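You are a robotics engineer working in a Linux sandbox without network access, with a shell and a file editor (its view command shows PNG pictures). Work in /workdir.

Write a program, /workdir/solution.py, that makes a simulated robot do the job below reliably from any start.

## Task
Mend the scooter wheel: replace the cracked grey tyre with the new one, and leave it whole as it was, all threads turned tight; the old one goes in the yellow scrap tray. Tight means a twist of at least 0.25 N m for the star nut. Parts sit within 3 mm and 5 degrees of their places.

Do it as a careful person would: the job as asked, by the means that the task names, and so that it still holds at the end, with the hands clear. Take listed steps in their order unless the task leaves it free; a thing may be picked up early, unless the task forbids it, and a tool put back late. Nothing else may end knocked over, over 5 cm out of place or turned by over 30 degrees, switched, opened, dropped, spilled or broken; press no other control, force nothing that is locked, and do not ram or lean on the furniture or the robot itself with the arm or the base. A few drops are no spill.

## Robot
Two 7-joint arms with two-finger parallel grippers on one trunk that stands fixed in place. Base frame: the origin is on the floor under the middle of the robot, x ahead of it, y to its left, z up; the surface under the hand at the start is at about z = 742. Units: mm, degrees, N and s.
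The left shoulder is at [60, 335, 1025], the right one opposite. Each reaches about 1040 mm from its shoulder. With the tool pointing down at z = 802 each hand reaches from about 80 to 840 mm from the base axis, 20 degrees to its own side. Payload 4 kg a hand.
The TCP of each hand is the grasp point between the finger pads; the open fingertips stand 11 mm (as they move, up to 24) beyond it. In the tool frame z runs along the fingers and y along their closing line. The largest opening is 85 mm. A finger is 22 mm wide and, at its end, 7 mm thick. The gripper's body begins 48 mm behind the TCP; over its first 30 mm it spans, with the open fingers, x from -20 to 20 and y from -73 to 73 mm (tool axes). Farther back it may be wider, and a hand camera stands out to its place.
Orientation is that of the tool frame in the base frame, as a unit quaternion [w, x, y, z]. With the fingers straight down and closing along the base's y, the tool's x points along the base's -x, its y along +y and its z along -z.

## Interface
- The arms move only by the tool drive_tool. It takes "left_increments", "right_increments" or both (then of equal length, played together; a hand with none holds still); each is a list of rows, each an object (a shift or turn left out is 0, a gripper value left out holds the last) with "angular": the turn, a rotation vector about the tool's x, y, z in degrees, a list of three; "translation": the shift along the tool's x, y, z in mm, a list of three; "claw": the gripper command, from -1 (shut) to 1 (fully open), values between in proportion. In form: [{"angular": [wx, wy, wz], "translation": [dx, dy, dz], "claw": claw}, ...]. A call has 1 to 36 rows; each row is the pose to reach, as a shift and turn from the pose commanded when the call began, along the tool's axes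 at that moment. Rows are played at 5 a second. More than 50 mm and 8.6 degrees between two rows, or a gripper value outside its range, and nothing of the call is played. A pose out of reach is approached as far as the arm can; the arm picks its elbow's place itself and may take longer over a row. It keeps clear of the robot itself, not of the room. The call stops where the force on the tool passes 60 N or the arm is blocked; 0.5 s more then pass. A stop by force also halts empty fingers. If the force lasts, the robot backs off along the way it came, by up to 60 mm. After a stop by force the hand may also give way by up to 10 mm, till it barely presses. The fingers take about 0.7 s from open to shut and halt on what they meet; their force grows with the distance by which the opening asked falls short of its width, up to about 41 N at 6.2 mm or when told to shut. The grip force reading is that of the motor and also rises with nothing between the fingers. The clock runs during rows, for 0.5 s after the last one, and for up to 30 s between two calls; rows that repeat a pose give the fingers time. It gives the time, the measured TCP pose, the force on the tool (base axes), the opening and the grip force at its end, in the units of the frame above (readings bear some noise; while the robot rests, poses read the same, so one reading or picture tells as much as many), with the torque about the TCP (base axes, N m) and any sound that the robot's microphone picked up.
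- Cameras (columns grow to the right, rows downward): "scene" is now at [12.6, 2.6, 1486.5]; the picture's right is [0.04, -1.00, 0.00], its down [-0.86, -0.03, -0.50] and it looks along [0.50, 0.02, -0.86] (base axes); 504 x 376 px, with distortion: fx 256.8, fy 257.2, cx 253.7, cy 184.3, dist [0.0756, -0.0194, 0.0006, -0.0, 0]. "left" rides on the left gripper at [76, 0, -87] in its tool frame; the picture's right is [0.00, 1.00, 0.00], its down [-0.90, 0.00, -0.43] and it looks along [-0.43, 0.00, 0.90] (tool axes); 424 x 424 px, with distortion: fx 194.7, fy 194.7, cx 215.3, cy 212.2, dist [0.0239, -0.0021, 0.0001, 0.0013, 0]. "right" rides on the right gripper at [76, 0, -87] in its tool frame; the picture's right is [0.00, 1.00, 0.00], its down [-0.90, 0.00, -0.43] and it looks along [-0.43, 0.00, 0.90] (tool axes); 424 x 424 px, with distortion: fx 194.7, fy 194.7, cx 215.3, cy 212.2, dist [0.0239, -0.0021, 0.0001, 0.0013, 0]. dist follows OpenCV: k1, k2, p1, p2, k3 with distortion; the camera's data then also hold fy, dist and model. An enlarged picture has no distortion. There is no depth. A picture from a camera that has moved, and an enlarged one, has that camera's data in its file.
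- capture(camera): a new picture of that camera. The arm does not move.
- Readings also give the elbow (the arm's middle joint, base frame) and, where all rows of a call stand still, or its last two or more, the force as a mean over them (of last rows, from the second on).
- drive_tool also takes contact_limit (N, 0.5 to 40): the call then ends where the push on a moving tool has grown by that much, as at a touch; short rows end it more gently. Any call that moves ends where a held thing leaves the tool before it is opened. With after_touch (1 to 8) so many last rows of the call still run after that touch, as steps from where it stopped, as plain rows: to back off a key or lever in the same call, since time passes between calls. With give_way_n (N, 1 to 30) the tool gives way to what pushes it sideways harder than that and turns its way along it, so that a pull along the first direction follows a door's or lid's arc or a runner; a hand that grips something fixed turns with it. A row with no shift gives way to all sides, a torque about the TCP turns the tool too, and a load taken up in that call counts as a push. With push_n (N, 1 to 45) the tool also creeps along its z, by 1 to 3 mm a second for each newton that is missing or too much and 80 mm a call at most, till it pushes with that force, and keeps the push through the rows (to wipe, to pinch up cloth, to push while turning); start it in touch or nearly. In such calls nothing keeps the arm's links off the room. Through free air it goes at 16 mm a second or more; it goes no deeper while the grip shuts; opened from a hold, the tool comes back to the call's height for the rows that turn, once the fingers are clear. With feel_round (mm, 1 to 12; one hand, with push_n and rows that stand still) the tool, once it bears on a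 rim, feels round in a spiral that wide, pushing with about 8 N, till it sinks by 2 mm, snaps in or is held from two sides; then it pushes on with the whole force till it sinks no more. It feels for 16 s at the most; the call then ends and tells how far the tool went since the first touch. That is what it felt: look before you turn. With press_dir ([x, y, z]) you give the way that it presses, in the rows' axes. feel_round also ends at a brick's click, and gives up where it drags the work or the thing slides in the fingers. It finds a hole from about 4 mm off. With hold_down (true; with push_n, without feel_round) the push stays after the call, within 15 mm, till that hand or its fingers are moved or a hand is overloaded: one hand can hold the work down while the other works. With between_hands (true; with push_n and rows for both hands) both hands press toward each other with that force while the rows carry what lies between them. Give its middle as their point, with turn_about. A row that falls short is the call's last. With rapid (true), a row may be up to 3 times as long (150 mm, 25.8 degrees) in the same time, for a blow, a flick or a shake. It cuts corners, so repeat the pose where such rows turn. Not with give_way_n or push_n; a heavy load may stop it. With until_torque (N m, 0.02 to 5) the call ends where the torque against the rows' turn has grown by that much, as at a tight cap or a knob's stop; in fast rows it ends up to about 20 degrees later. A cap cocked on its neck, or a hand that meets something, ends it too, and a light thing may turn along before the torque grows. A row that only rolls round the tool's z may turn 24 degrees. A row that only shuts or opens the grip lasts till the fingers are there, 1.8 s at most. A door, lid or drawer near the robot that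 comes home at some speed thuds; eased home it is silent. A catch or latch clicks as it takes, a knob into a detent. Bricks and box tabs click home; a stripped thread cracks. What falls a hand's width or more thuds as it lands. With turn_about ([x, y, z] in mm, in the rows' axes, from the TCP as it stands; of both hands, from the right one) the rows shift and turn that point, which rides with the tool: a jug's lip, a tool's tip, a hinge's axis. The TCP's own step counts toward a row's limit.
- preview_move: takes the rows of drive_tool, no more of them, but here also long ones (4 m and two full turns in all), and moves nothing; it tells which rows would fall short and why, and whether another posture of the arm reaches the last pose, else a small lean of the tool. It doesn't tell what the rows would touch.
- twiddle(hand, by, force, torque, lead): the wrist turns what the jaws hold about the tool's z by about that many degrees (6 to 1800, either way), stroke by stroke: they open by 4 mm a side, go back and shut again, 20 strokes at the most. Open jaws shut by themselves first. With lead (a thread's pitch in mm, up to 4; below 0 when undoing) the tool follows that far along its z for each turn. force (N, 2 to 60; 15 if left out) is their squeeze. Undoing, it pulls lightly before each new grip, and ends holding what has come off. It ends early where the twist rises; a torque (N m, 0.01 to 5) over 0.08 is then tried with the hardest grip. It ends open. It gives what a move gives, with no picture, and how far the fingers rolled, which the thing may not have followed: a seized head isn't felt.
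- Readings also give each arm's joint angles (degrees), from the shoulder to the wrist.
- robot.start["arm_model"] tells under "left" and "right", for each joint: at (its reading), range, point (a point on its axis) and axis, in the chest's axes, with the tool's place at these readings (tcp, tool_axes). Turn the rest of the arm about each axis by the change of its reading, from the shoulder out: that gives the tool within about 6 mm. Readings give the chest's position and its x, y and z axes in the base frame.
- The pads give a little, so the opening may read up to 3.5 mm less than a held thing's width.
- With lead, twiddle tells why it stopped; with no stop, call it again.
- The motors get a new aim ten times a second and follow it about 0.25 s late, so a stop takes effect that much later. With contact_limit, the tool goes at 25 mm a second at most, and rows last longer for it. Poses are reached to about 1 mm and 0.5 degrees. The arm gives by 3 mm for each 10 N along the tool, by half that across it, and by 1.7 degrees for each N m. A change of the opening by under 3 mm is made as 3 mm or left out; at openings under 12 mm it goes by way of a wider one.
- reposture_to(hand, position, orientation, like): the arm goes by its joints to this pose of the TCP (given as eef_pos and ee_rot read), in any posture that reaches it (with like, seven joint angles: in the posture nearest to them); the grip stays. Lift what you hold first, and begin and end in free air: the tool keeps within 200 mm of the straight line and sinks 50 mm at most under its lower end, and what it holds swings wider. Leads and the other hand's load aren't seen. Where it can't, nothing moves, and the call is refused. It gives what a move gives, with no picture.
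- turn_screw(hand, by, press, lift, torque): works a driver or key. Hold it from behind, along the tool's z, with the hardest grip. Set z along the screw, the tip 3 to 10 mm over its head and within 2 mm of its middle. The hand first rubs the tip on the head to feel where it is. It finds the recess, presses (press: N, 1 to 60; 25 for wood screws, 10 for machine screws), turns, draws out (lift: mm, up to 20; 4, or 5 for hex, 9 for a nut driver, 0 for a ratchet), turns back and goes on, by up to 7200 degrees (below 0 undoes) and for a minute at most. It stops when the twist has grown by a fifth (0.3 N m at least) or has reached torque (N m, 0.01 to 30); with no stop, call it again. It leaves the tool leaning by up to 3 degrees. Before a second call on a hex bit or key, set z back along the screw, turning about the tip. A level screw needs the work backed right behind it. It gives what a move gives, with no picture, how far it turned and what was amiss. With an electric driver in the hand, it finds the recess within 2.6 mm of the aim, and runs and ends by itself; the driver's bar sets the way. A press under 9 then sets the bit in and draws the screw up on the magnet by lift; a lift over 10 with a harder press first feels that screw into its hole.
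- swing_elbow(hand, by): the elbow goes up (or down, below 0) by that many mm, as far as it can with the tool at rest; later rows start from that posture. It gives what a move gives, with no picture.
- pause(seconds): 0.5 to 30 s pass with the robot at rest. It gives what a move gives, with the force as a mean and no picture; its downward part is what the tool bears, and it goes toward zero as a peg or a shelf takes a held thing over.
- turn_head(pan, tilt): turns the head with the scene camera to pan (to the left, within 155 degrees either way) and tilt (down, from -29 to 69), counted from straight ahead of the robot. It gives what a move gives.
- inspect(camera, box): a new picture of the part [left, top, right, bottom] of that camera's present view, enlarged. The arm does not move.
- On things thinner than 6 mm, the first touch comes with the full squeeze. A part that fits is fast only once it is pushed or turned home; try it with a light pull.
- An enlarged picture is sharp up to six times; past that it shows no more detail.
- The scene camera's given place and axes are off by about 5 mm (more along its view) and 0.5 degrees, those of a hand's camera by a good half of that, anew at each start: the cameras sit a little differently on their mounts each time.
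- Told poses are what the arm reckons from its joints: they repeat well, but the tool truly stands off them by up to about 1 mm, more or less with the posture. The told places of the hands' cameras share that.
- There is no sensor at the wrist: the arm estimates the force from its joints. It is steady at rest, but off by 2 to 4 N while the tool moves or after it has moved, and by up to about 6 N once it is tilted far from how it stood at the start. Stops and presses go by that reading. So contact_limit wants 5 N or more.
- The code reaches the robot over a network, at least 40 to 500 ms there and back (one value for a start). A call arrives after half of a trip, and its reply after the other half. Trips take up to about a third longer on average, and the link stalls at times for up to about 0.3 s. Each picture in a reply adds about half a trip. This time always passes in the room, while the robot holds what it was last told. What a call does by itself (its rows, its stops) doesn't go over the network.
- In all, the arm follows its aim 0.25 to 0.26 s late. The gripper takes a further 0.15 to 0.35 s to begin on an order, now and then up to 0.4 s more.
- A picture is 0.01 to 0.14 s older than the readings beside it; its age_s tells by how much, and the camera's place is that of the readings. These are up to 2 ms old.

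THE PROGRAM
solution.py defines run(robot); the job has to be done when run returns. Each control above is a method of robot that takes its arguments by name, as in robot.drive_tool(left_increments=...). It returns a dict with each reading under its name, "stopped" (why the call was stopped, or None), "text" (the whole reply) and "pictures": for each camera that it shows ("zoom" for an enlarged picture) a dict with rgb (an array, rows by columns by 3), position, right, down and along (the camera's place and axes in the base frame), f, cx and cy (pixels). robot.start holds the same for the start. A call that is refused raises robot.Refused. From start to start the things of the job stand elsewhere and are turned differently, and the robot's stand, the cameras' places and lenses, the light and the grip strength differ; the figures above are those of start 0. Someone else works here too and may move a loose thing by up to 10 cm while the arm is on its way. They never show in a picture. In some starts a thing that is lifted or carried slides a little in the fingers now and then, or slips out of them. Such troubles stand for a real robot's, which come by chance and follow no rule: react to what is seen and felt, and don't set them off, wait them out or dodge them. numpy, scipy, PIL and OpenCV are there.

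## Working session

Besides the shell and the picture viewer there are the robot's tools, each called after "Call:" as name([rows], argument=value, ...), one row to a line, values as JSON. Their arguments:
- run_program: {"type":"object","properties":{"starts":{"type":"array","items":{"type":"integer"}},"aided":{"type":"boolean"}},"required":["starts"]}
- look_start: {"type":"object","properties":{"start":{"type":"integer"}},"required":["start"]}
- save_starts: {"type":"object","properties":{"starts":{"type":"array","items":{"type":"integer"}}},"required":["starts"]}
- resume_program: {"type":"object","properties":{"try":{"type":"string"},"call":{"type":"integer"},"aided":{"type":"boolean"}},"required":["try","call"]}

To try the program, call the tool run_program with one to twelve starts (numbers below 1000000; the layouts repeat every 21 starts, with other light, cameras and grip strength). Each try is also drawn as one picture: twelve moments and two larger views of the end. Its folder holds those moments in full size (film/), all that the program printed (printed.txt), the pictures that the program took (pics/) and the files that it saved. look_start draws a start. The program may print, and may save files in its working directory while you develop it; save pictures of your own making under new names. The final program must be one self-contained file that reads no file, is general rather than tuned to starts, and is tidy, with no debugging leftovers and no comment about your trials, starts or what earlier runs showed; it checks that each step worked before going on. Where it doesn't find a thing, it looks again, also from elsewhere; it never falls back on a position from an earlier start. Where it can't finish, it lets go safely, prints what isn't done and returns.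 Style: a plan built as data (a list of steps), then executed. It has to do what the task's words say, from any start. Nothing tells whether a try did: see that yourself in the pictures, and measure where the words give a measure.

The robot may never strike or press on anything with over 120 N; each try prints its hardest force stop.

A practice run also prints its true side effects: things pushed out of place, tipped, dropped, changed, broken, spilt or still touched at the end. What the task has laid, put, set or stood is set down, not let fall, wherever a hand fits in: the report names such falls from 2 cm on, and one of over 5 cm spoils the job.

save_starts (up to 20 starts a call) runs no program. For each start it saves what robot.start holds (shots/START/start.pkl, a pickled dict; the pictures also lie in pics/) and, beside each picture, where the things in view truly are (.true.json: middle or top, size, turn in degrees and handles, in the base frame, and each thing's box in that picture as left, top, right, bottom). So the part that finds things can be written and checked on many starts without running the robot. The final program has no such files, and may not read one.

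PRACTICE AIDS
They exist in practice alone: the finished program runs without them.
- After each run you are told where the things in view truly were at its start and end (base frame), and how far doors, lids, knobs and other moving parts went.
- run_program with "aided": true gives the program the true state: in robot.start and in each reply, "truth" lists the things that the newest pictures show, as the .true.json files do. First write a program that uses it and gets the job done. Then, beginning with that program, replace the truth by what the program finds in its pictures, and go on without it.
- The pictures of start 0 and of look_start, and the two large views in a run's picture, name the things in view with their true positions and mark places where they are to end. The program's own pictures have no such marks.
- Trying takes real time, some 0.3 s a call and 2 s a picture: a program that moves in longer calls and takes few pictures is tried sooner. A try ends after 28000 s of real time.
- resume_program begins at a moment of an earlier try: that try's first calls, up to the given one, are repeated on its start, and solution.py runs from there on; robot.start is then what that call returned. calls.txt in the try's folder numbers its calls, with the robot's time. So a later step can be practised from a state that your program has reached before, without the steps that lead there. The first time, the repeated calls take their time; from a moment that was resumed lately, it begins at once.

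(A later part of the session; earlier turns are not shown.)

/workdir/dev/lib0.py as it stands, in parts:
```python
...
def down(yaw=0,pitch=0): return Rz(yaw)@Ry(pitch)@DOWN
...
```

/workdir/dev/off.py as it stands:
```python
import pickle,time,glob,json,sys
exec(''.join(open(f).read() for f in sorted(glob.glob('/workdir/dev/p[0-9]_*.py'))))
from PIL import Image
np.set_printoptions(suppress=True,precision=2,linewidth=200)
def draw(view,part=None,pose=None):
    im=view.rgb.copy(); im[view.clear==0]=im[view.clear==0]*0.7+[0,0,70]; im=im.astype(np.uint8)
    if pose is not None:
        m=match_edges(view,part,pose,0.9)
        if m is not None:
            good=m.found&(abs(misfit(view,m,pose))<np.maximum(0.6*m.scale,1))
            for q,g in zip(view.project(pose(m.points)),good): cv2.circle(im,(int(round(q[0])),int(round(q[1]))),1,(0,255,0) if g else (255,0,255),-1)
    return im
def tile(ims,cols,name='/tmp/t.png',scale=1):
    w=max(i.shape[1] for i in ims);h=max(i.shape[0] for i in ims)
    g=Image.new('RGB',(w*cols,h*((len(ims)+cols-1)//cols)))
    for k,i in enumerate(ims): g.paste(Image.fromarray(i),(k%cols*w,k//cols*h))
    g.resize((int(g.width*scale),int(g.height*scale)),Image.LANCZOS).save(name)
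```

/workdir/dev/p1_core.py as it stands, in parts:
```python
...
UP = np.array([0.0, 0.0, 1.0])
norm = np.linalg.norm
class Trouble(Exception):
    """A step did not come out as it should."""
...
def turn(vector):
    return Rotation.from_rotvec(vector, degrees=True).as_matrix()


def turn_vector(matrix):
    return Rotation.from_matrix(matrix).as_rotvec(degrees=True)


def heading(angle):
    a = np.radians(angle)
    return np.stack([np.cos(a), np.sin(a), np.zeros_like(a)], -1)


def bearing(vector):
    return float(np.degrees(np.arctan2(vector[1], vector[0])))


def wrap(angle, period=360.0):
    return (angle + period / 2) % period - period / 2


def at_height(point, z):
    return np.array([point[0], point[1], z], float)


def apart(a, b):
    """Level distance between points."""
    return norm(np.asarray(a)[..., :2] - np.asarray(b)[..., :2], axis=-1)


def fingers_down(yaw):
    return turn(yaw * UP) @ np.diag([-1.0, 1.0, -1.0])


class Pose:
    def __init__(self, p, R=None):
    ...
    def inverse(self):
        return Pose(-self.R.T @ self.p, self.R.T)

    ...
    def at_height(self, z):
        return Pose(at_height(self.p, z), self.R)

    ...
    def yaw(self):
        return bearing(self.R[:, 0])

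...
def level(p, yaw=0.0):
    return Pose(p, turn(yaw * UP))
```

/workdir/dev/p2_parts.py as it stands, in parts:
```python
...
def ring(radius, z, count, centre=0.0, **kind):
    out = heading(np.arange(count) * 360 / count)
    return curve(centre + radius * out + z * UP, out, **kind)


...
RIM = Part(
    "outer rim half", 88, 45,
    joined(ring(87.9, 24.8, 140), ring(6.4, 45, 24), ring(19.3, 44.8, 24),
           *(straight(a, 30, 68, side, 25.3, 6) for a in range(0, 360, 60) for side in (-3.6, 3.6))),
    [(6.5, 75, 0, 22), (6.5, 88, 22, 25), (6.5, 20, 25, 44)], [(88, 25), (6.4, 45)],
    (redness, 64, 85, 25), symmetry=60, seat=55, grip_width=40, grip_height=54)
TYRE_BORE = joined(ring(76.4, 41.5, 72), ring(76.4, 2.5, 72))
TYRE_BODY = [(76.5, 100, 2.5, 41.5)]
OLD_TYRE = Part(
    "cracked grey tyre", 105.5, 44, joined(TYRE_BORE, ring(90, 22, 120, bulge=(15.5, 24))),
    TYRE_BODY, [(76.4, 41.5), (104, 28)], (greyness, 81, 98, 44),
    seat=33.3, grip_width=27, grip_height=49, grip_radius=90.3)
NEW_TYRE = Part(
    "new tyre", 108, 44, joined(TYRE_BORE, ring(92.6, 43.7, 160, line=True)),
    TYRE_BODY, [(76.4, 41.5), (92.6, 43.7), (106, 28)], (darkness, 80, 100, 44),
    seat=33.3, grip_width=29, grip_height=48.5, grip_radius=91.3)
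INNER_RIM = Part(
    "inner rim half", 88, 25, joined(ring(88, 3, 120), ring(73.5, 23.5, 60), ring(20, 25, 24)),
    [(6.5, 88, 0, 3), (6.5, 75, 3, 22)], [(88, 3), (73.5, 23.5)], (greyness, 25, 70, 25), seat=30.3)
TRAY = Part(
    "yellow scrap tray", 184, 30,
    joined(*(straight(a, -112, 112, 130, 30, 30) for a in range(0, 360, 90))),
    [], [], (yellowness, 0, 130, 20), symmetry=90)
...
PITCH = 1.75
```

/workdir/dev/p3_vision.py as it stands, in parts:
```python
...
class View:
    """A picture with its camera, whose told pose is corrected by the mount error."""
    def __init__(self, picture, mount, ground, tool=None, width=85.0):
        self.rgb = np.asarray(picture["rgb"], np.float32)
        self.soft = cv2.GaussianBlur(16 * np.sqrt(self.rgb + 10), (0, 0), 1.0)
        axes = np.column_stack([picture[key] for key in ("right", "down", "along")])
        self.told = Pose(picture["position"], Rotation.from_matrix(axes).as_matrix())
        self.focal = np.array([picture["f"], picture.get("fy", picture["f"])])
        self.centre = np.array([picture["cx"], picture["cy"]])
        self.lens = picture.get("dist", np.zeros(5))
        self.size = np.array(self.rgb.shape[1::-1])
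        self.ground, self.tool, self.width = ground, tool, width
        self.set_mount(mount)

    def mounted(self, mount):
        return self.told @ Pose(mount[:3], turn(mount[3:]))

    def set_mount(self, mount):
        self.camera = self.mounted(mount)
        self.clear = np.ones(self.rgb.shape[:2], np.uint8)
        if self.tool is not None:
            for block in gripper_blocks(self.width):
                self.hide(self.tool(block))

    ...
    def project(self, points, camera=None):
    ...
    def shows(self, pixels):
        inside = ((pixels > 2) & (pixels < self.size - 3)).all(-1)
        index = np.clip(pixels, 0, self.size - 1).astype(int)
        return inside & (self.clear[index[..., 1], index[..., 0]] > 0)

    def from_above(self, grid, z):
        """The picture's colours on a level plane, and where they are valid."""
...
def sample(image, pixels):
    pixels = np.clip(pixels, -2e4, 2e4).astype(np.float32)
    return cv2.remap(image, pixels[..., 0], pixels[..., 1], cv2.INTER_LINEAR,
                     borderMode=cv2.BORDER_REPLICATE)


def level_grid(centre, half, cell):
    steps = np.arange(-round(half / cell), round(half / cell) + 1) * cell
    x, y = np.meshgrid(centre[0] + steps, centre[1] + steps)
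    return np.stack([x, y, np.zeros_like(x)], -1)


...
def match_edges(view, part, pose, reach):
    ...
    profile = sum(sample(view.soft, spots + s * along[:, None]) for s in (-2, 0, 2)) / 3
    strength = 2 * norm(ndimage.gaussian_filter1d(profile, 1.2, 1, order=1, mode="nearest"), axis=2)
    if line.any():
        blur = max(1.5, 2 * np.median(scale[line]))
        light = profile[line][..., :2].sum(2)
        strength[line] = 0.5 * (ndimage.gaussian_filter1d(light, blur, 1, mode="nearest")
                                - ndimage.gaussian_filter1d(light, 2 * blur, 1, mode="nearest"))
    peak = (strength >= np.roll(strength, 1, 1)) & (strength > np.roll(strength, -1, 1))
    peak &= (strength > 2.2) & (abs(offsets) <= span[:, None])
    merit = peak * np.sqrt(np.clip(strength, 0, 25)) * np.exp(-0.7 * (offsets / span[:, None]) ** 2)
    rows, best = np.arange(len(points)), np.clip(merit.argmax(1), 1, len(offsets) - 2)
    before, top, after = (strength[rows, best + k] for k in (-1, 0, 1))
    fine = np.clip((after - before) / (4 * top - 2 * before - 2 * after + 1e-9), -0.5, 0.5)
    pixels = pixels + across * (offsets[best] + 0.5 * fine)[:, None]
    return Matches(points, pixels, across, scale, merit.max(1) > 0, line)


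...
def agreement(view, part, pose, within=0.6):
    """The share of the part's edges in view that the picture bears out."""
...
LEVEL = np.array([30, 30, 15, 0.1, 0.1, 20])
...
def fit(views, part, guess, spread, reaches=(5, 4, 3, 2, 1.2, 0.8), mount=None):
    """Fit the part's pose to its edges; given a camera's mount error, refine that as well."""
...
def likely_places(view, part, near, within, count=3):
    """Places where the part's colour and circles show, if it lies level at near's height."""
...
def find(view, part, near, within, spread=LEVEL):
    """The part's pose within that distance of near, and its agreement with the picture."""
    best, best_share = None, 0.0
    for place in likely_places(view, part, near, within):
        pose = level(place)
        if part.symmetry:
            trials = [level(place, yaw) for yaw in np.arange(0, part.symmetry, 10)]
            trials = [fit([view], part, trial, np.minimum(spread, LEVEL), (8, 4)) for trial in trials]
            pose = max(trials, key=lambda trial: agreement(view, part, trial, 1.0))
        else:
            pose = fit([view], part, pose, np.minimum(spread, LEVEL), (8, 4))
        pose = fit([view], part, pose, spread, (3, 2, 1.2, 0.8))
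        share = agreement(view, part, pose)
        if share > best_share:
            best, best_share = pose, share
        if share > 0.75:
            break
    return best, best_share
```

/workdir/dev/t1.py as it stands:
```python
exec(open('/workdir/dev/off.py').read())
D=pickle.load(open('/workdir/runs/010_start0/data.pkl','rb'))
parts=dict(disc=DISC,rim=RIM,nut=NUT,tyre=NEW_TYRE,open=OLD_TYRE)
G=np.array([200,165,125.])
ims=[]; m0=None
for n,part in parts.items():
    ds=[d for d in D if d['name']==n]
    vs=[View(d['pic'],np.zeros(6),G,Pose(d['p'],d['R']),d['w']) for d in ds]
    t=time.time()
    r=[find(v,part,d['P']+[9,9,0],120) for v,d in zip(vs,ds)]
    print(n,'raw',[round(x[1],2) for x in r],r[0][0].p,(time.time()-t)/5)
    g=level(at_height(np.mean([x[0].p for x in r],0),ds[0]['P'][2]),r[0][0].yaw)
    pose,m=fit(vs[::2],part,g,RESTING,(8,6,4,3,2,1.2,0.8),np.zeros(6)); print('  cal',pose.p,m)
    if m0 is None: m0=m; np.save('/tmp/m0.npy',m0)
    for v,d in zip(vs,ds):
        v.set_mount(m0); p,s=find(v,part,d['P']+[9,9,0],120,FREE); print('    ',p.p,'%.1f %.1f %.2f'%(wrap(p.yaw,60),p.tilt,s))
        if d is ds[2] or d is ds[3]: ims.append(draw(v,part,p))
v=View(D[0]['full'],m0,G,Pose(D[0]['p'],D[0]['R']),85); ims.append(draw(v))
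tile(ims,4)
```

```bash
cd /workdir && python - <<'E'
import re
def sub(f,*pairs):
    s=open(f).read()
    for a,b in zip(pairs[::2],pairs[1::2]):
        assert s.count(a)==1,(a,s.count(a)); s=s.replace(a,b)
    open(f,'w').write(s)
open('/workdir/dev/ed.py','w').write('''
def sub(f,*pairs):
    import glob
    f=glob.glob('/workdir/dev/'+f+'*.py')[0]
    s=open(f).read()
    for a,b in zip(pairs[::2],pairs[1::2]):
        assert s.count(a)==1,(a,s.count(a)); s=s.replace(a,b)
    open(f,'w').write(s)
def between(f,a,b,new):
    import glob
    f=glob.glob('/workdir/dev/'+f+'*.py')[0]
    s=open(f).read(); assert s.count(a)==1,(a,s.count(a))
    i=s.index(a); j=s.index(b,i+1) if b else len(s)
    open(f,'w').write(s[:i]+new+s[j:])
''')
sub('dev/p1_core.py','''def fingers_down(yaw):
    return turn(yaw * UP) @ np.diag([-1.0, 1.0, -1.0])


''','','''    return Pose(p, turn(yaw * UP))
''','''    return Pose(p, turn(yaw * UP))


def fingers_down(p, yaw):
    """A tool pose that points down, with its camera standing out toward yaw."""
    return Pose(p, turn(yaw * UP) @ np.diag([1.0, -1.0, -1.0]))
''')
sub('dev/p2_parts.py','ring(76.4, 41.5, 72), ring(76.4, 2.5, 72)','ring(77.4, 41.8, 90), ring(77.5, 2.3, 60)','(76.5, 100, 2.5, 41.5)','(77.6, 99, 2.3, 41.8)',
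'ring(90, 22, 120, bulge=(15.5, 24))','ring(100.7, 22, 120, bulge=(4.8, 16.4))','[(76.4, 41.5), (104, 28)]','[(77.4, 41.8), (104, 32)]',
'ring(92.6, 43.7, 160, line=True)','ring(92.5, 44.1, 200, line=True)','[(76.4, 41.5), (92.6, 43.7), (106, 28)]','[(77.4, 41.8), (92.5, 44.1)]','91.3','91.6',
'ring(73.5, 23.5, 60), ring(20, 25, 24)','ring(74, 25, 80), ring(19.8, 24.5, 24)','(73.5, 23.5)','(74, 25)')
sub('dev/p3_vision.py','''        axes = np.column_stack([picture''','''        self.grain = np.median(norm(np.gradient(self.soft, axis=1), axis=2))
        axes = np.column_stack([picture''','(strength > 2.2)','(strength > max(2.0, 2.2 * view.grain))',
'''        pose = level(place)
        if part.symmetry:
            trials = [level(place, yaw) for yaw in np.arange(0, part.symmetry, 10)]
            trials = [fit([view], part, trial, np.minimum(spread, LEVEL), (8, 4)) for trial in trials]
            pose = max(trials, key=lambda trial: agreement(view, part, trial, 1.0))
        else:
            pose = fit([view], part, pose, np.minimum(spread, LEVEL), (8, 4))
''','''        if part.symmetry:
            trials = [level(place, yaw) for yaw in np.arange(0, part.symmetry, 10)]
        else:
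            sight = view.camera.p - place - part.height * UP
            trials = [level(place + sight * rise / sight[2]) for rise in np.linspace(-1, 1, 7) * spread[2]]
        trials = [fit([view], part, trial, np.minimum(spread, LEVEL), (8, 4, 2)) for trial in trials]
        pose = max(trials, key=lambda trial: agreement(view, part, trial, 1.0))
''')
E
cat > dev/p4_robot.py <<'E'

# ---------------------------------------------------------------- the robot

class Link:
    """The robot with its latest readings."""

    def __init__(self, robot):
        self.robot, self.readings = robot, robot.start

    def call(self, control, **arguments):
        try:
            reply = getattr(self.robot, control)(**arguments)
        except self.robot.Refused as why:
            raise Trouble(f"{control} was refused: {why}") from why
        if "left_eef_pos" in reply:
            self.readings = reply
        return reply


class Kinematics:
    def __init__(self, start, side):
        model = start["arm_model"][side]
        chest = Pose(start["chest position"], np.array(start["chest axes"]).T)
        self.zero = np.array(model["at"])
        self.limits = np.array(model["range"]) + [4, -4]
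        self.points = chest(model["point"])
        self.axes = np.array([chest.R @ axis / norm(axis) for axis in model["axis"]])
        self.tool = chest @ Pose(model["tcp"], turn(turn_vector(np.array(model["tool_axes"]).T)))
        self.shoulder = self.points[0]

    def forward(self, joints):
        link, points, axes = Pose(np.zeros(3)), [], []
        for point, axis, R in zip(self.points, self.axes, turn(self.axes * (joints - self.zero)[:, None])):
            points.append(link(point))
            axes.append(link.R @ axis)
            link = link @ Pose(point - R @ point, R)
        return link @ self.tool, np.array(points), np.array(axes)

    def posture(self, pose):
        """Joint angles that reach the pose with the elbow up, or None."""
        joints = np.array([bearing(pose.p - self.shoulder) * self.axes[0, 2], 40, 0, 80, 0, 60, 0])
        tool, _, axes = self.forward(joints)
        joints[6] = wrap(pose.yaw - tool.yaw) * axes[6, 2]
        moving = [0, 1, 3, 4, 5, 6]
        for _ in range(25):
            joints = np.clip(joints, *self.limits.T)
            tool, points, axes = self.forward(joints)
            error = np.r_[pose.p - tool.p, 300 * np.radians(turn_vector(pose.R @ tool.R.T))]
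            if norm(error) < 0.3:
                return joints
            slope = np.vstack([np.cross(axes, tool.p - points).T, 300 * axes.T])[:, moving]
            step = np.degrees(np.linalg.solve(slope.T @ slope + 25 * np.eye(6), slope.T @ error))
            joints[moving] += step * min(1, 20 / abs(step).max())
        return None


def claw(width):
    return float(np.clip(width / 42.5 - 1, -1, 1))


class Arm:
    def __init__(self, link, side):
        self.link, self.side = link, side
        self.model = Kinematics(link.readings, side)
        self.part = None       # what it holds
        self.hold = None       # that part's pose in the tool frame

    def reading(self, name):
        return np.array(self.link.readings[f"{self.side}_{name}"], float)

    @property
    def pose(self):
        w, x, y, z = self.reading("ee_rot")
        return Pose(self.reading("eef_pos"), Rotation.from_quat([x, y, z, w]).as_matrix())

    @property
    def width(self):
        return float(self.reading("width"))

    def azimuth(self, point):
        return bearing(point - self.model.shoulder)

    def stretch(self, point):
        return apart(point, self.model.shoulder)

    def wrist(self, pose):
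        """About the last joint's angle at a pose that points down."""
        return wrap(self.azimuth(pose.p) - pose.yaw)

    def reaches(self, pose):
        return self.model.posture(pose) is not None

    def leaned(self, pose, pivot):
        """The pose, leaning about the pivot toward the shoulder as far as reach demands."""
        axis = heading(self.azimuth(pose.p) - 90)
        for angle in np.r_[0:5:0.5, 5:21:2]:
            R = turn(angle * axis)
            trial = Pose(pivot + R @ (pose.p - pivot), R @ pose.R)
            if self.reaches(trial):
                return trial
        raise Trouble(f"the {self.side} hand cannot reach {pose.p.round()}")

    def play(self, rows, **options):
        return self.link.call("drive_tool", **{f"{self.side}_increments": rows}, **options)

    def drive(self, goal, step=40.0, rest=0, **options):
        """Go straight to the goal, rolling the way that the wrist allows; tell why it stopped."""
        start, joint = self.pose, self.reading("joint angles")[6]
        roll = (self.azimuth(goal.p) - self.azimuth(start.p)
                + joint + wrap(self.wrist(start) - joint) - self.wrist(goal))
        lean = turn_vector(goal.R @ start.R.T @ turn(-roll * UP))
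        count = int(np.ceil(max(norm(goal.p - start.p) / step, (abs(roll) + norm(lean)) / 7.5, 1)))
        way = [Pose(start.p + t * (goal.p - start.p), turn(t * lean) @ turn(t * roll * UP) @ start.R)
               for t in np.r_[1:count + 1, [count] * rest] / count]
        batch = 36 if abs(roll) < 160 else 22
        for first in range(0, len(way), batch):
            back = self.pose.inverse()
            rows = [{"translation": back(pose.p).tolist(), "angular": turn_vector(back.R @ pose.R).tolist()}
                    for pose in way[first:first + batch]]
            stopped = self.play(rows, **options)["stopped"]
            if stopped:
                return stopped
        return None

    def move(self, goal, step=40.0, within=4.0, **options):
        """Go to the goal through free air and correct what is left over."""
        for _ in range(4):
            stopped = self.drive(goal, step, rest=int(within < 1), **options)
            if stopped:
                raise Trouble(stopped)
            here = self.pose
            if norm(goal.p - here.p) < within and norm(turn_vector(goal.R @ here.R.T)) < within:
                return
        if norm(goal.p - here.p) > 5:
            raise Trouble(f"the {self.side} hand fell short of {goal.p.round()}")

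    def sink(self, goal, step=1.5, force=8.0):
        """Move slowly toward the goal until the tool bears on something; tell whether it did."""
        stopped = self.drive(goal, step, contact_limit=force)
        if stopped and "left the tool" in stopped:
            raise Trouble(stopped)
        return bool(stopped)

    def swing_to(self, goal):
        """Go by the joints to the goal, into the posture with the elbow up."""
        joints = self.model.posture(goal)
        if joints is None:
            raise Trouble(f"the {self.side} hand cannot reach {goal.p.round()}")
        x, y, z, w = Rotation.from_matrix(goal.R).as_quat().tolist()
        self.link.call("reposture_to", hand=self.side, position=goal.p.tolist(),
                       orientation=[w, x, y, z], like=joints.tolist())

    def fingers(self, width):
        for _ in range(3):
            self.play([{"claw": claw(width)}])
            if self.width > width - 4:
                return

    def twiddle(self, by, **options):
        return self.link.call("twiddle", hand=self.side, by=float(by),
                              lead=float(np.sign(by) * PITCH), **options)


class Camera:
    def __init__(self, link, name, arm=None):
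        self.link, self.name, self.arm = link, name, arm
        self.mount = np.zeros(6)     # its error: shift and turn in its own axes
        self.calibrated = False
        self.table_points = None     # places where the bare table shows its colour
        self.ground = None
        self.frame = View(link.readings["pictures"][name], self.mount, None)
        if arm:
            self.on_tool = arm.pose.inverse() @ self.frame.told

    def view(self, picture):
        view = View(picture, self.mount, self.ground)
        if self.arm:
            view.tool, view.width = view.told @ self.on_tool.inverse(), self.arm.width
            view.set_mount(self.mount)
        return view

    def whole(self):
        self.frame = self.view(self.link.call("capture", camera=self.name)["pictures"][self.name])
        return self.frame

    def learn_ground(self, view, around):
        """Note the colour that the table has in this camera, around a point on it."""
        pixels = view.project(level_grid(around, 260, 10) + around[2] * UP)
        self.ground = view.ground = np.median(sample(view.rgb, pixels)[view.shows(pixels)], axis=0)

    def close_up(self, part, pose, margin):
        """An enlarged picture of the part, with so much room around it."""
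        camera = self.frame.mounted(self.mount)
        if self.arm:
            camera = self.arm.pose @ self.on_tool @ self.frame.told.inverse() @ camera
        outline = [ring(part.radius + margin, z, 24).points for z in (0, part.height)]
        size = self.frame.size
        pixels = np.clip(self.frame.project(pose(np.vstack(outline)), camera), 0, size)
        half = size * max((np.ptp(pixels, axis=0) / size).max(), 0.2) / 2
        middle = np.clip((pixels.min(0) + pixels.max(0)) / 2, half, size - half)
        box = [int(round(value)) for value in np.r_[middle - half, middle + half]]
        return self.view(self.link.call("inspect", camera=self.name, box=box)["pictures"]["zoom"])

E
cat >> dev/p3_vision.py <<'E'

def bare_table(view, grid, z):
    """Which cells of the grid show the bare table top."""
    rgb, valid = view.from_above(grid, z)
    ratio = np.log((cv2.GaussianBlur(rgb, (0, 0), 1.2) + 5) / (view.ground + 5))
    light = ratio.mean(-1)
    tint = norm(ratio - light[..., None], axis=-1)
    bare = ndimage.binary_opening(valid & (tint < 0.1) & (light > -0.5) & (light < 0.35), iterations=2)
    labels, count = ndimage.label(bare)
    return labels == 1 + np.argmax(np.bincount(labels.ravel())[1:]) if count else bare

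E
cat > dev/t3.py <<'E'
exec(open('/workdir/dev/off.py').read())
import os
ims=[]
for s in sorted(map(int,os.listdir('/workdir/shots'))):
    d=pickle.load(open(f'/workdir/shots/{s}/start.pkl','rb'))
    th={}
    for c in ['scene','left','right']:
        for t in json.load(open(f'/workdir/shots/{s}/pics/000_{c}.true.json'))['things']: th[t['name']]=np.array(t.get('centre',t.get('top')))
    v=View(d['pictures']['scene'],np.zeros(6),None)
    pl=likely_places(v,RIM,np.array([600,0,797.]),600)
    c=Camera.__new__(Camera); c.learn_ground(v,at_height(pl[0]-[100,0,0],742))
    ty=likely_places(v,NEW_TYRE,at_height(pl[0],742),700); tr=likely_places(v,TRAY,at_height(pl[0],742),700)
    print(s,[int(apart(p,th['star nut'])) for p in pl],[int(apart(p,th['new tyre'])) for p in ty],[int(apart(p,th['yellow scrap tray'])) for p in tr],v.ground.round(),'%.2f'%v.grain)
    g=level_grid(pl[0],700,5); b=bare_table(v,g,742); im=v.from_above(g,742)[0]; e=b^ndimage.binary_erosion(b); im[e]=(0,0,255)
    ims.append(np.rot90(im[::-1],1).astype(np.uint8)[60:])
tile(ims,6)
E
python dev/t3.py; python dev/t1.py | tail -14
```

```text
0 [7, 50, 459] [15, 303, 275] [11, 88, 81] [142. 114.  83.] 0.68
1 [9, 42, 223] [24, 254, 306] [19, 74, 93] [152. 115.  75.] 0.68
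2 [8, 49, 304] [31, 316, 291] [6, 87, 87] [122.  95.  59.] 0.80
3 [10, 259] [24, 304, 700] [26, 113, 108] [102.  87.  61.] 0.67
4 [9, 42, 445] [32, 381, 898] [4, 89, 88] [152. 129.  92.] 0.64
5 [4, 47, 45] [25, 170, 297] [6, 89, 95] [148. 128.  85.] 0.65
6 [12, 499, 233] [35, 310, 766] [9, 94, 94] [123. 103.  95.] 0.59
7 [8, 501, 51] [14, 385, 62] [24, 73, 78] [156. 133.  88.] 0.91
8 [7, 482, 298] [30, 313, 332] [9, 83, 87] [156. 119.  70.] 0.57
9 [13, 477] [20, 355, 371] [9, 88, 82] [112.  99.  61.] 0.56
10 [21, 485, 394] [38, 291, 163] [22, 74, 106] [127. 107.  69.] 0.75
11 [4, 40, 286] [23, 354, 699] [70, 100, 161] [178. 149. 105.] 0.78
12 [14, 41] [34, 357, 27] [9, 101, 100] [177. 152.  90.] 0.82
13 [4, 47, 44] [4, 52, 386] [21, 94, 115] [130.  98.  50.] 0.80
14 [11, 34, 244] [14, 395, 372] [13, 93, 81] [184. 162.  83.] 0.67
15 [17, 248, 194] [17, 335, 149] [17, 109, 75] [175. 130.  98.] 0.59
16 [12, 223] [42, 12, 728] [14, 101, 83] [110.  91.  70.] 0.53
17 [13, 57] [30, 368, 611] [61, 115, 153] [152. 135.  76.] 0.79
18 [11, 504] [21, 460, 74] [15, 89, 78] [121. 112.  77.] 1.00
19 [13, 33, 413] [27, 303, 723] [31, 110, 119] [138. 109.  78.] 0.89
21 [7] [17, 299, 272] [17, 105, 104] [ 98. 111.  84.] 0.57
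22 [10, 488, 224] [49, 261, 637] [18, 74, 90] [145. 118.  72.] 0.64
24 [7, 256] [37, 750, 307] [28, 114, 103] [113.  91.  63.] 0.70
32 [12, 297] [27, 335, 349] [52, 100, 143] [183. 154.  81.] 1.11
35 [12, 33, 59] [52, 405, 385] [20, 71, 96] [172. 135. 112.] 0.66
37 [6, 412] [21, 966, 299] [19, 79, 77] [138. 123.  79.] 0.65
40 [9, 37, 415] [39, 160, 306] [36, 121, 83] [114.  94.  66.] 0.56
43 [8] [45, 252, 265] [25, 102, 70] [117. 103.  63.] 0.72
61 [5, 285, 41] [7, 319, 60] [17, 88, 107] [172. 152. 101.] 0.55
82 [10, 59] [11, 309, 63] [27, 70, 78] [163. 131.  81.] 0.64
tyre raw [np.float64(0.3), np.float64(0.94), np.float64(0.31), np.float64(0.94), np.float64(0.35)] [526.82 294.57 742.67] 0.33911919593811035
  cal [527.9  292.86 742.01] [-1.62 -0.81  0.28  0.11 -0.08 -0.01]
     [521.09 293.66 742.1 ] 0.0 0.3 0.96
     [521.08 293.88 742.09] 0.0 0.3 0.95
     [521.11 294.02 742.11] 0.0 0.2 0.96
     [521.04 293.83 742.17] 0.0 0.1 0.94
     [521.16 293.81 742.15] 0.0 0.2 0.97
open raw [np.float64(0.8), np.float64(0.84), np.float64(0.79), np.float64(0.84), np.float64(0.79)] [655.38  44.11 783.  ] 0.14815516471862794
  cal [659.88  44.79 775.09] [-1.62 -0.79  8.87 -0.3  -0.08 -0.01]
     [659.86  44.81 775.22] -0.0 0.4 0.79
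     [659.82  44.8  775.28] 0.0 0.3 0.84
     [659.91  44.7  775.22] 0.0 0.5 0.79
     [660.06  44.73 775.18] -0.0 0.2 0.85
     [659.87  44.83 775.24] 0.0 0.3 0.80
```

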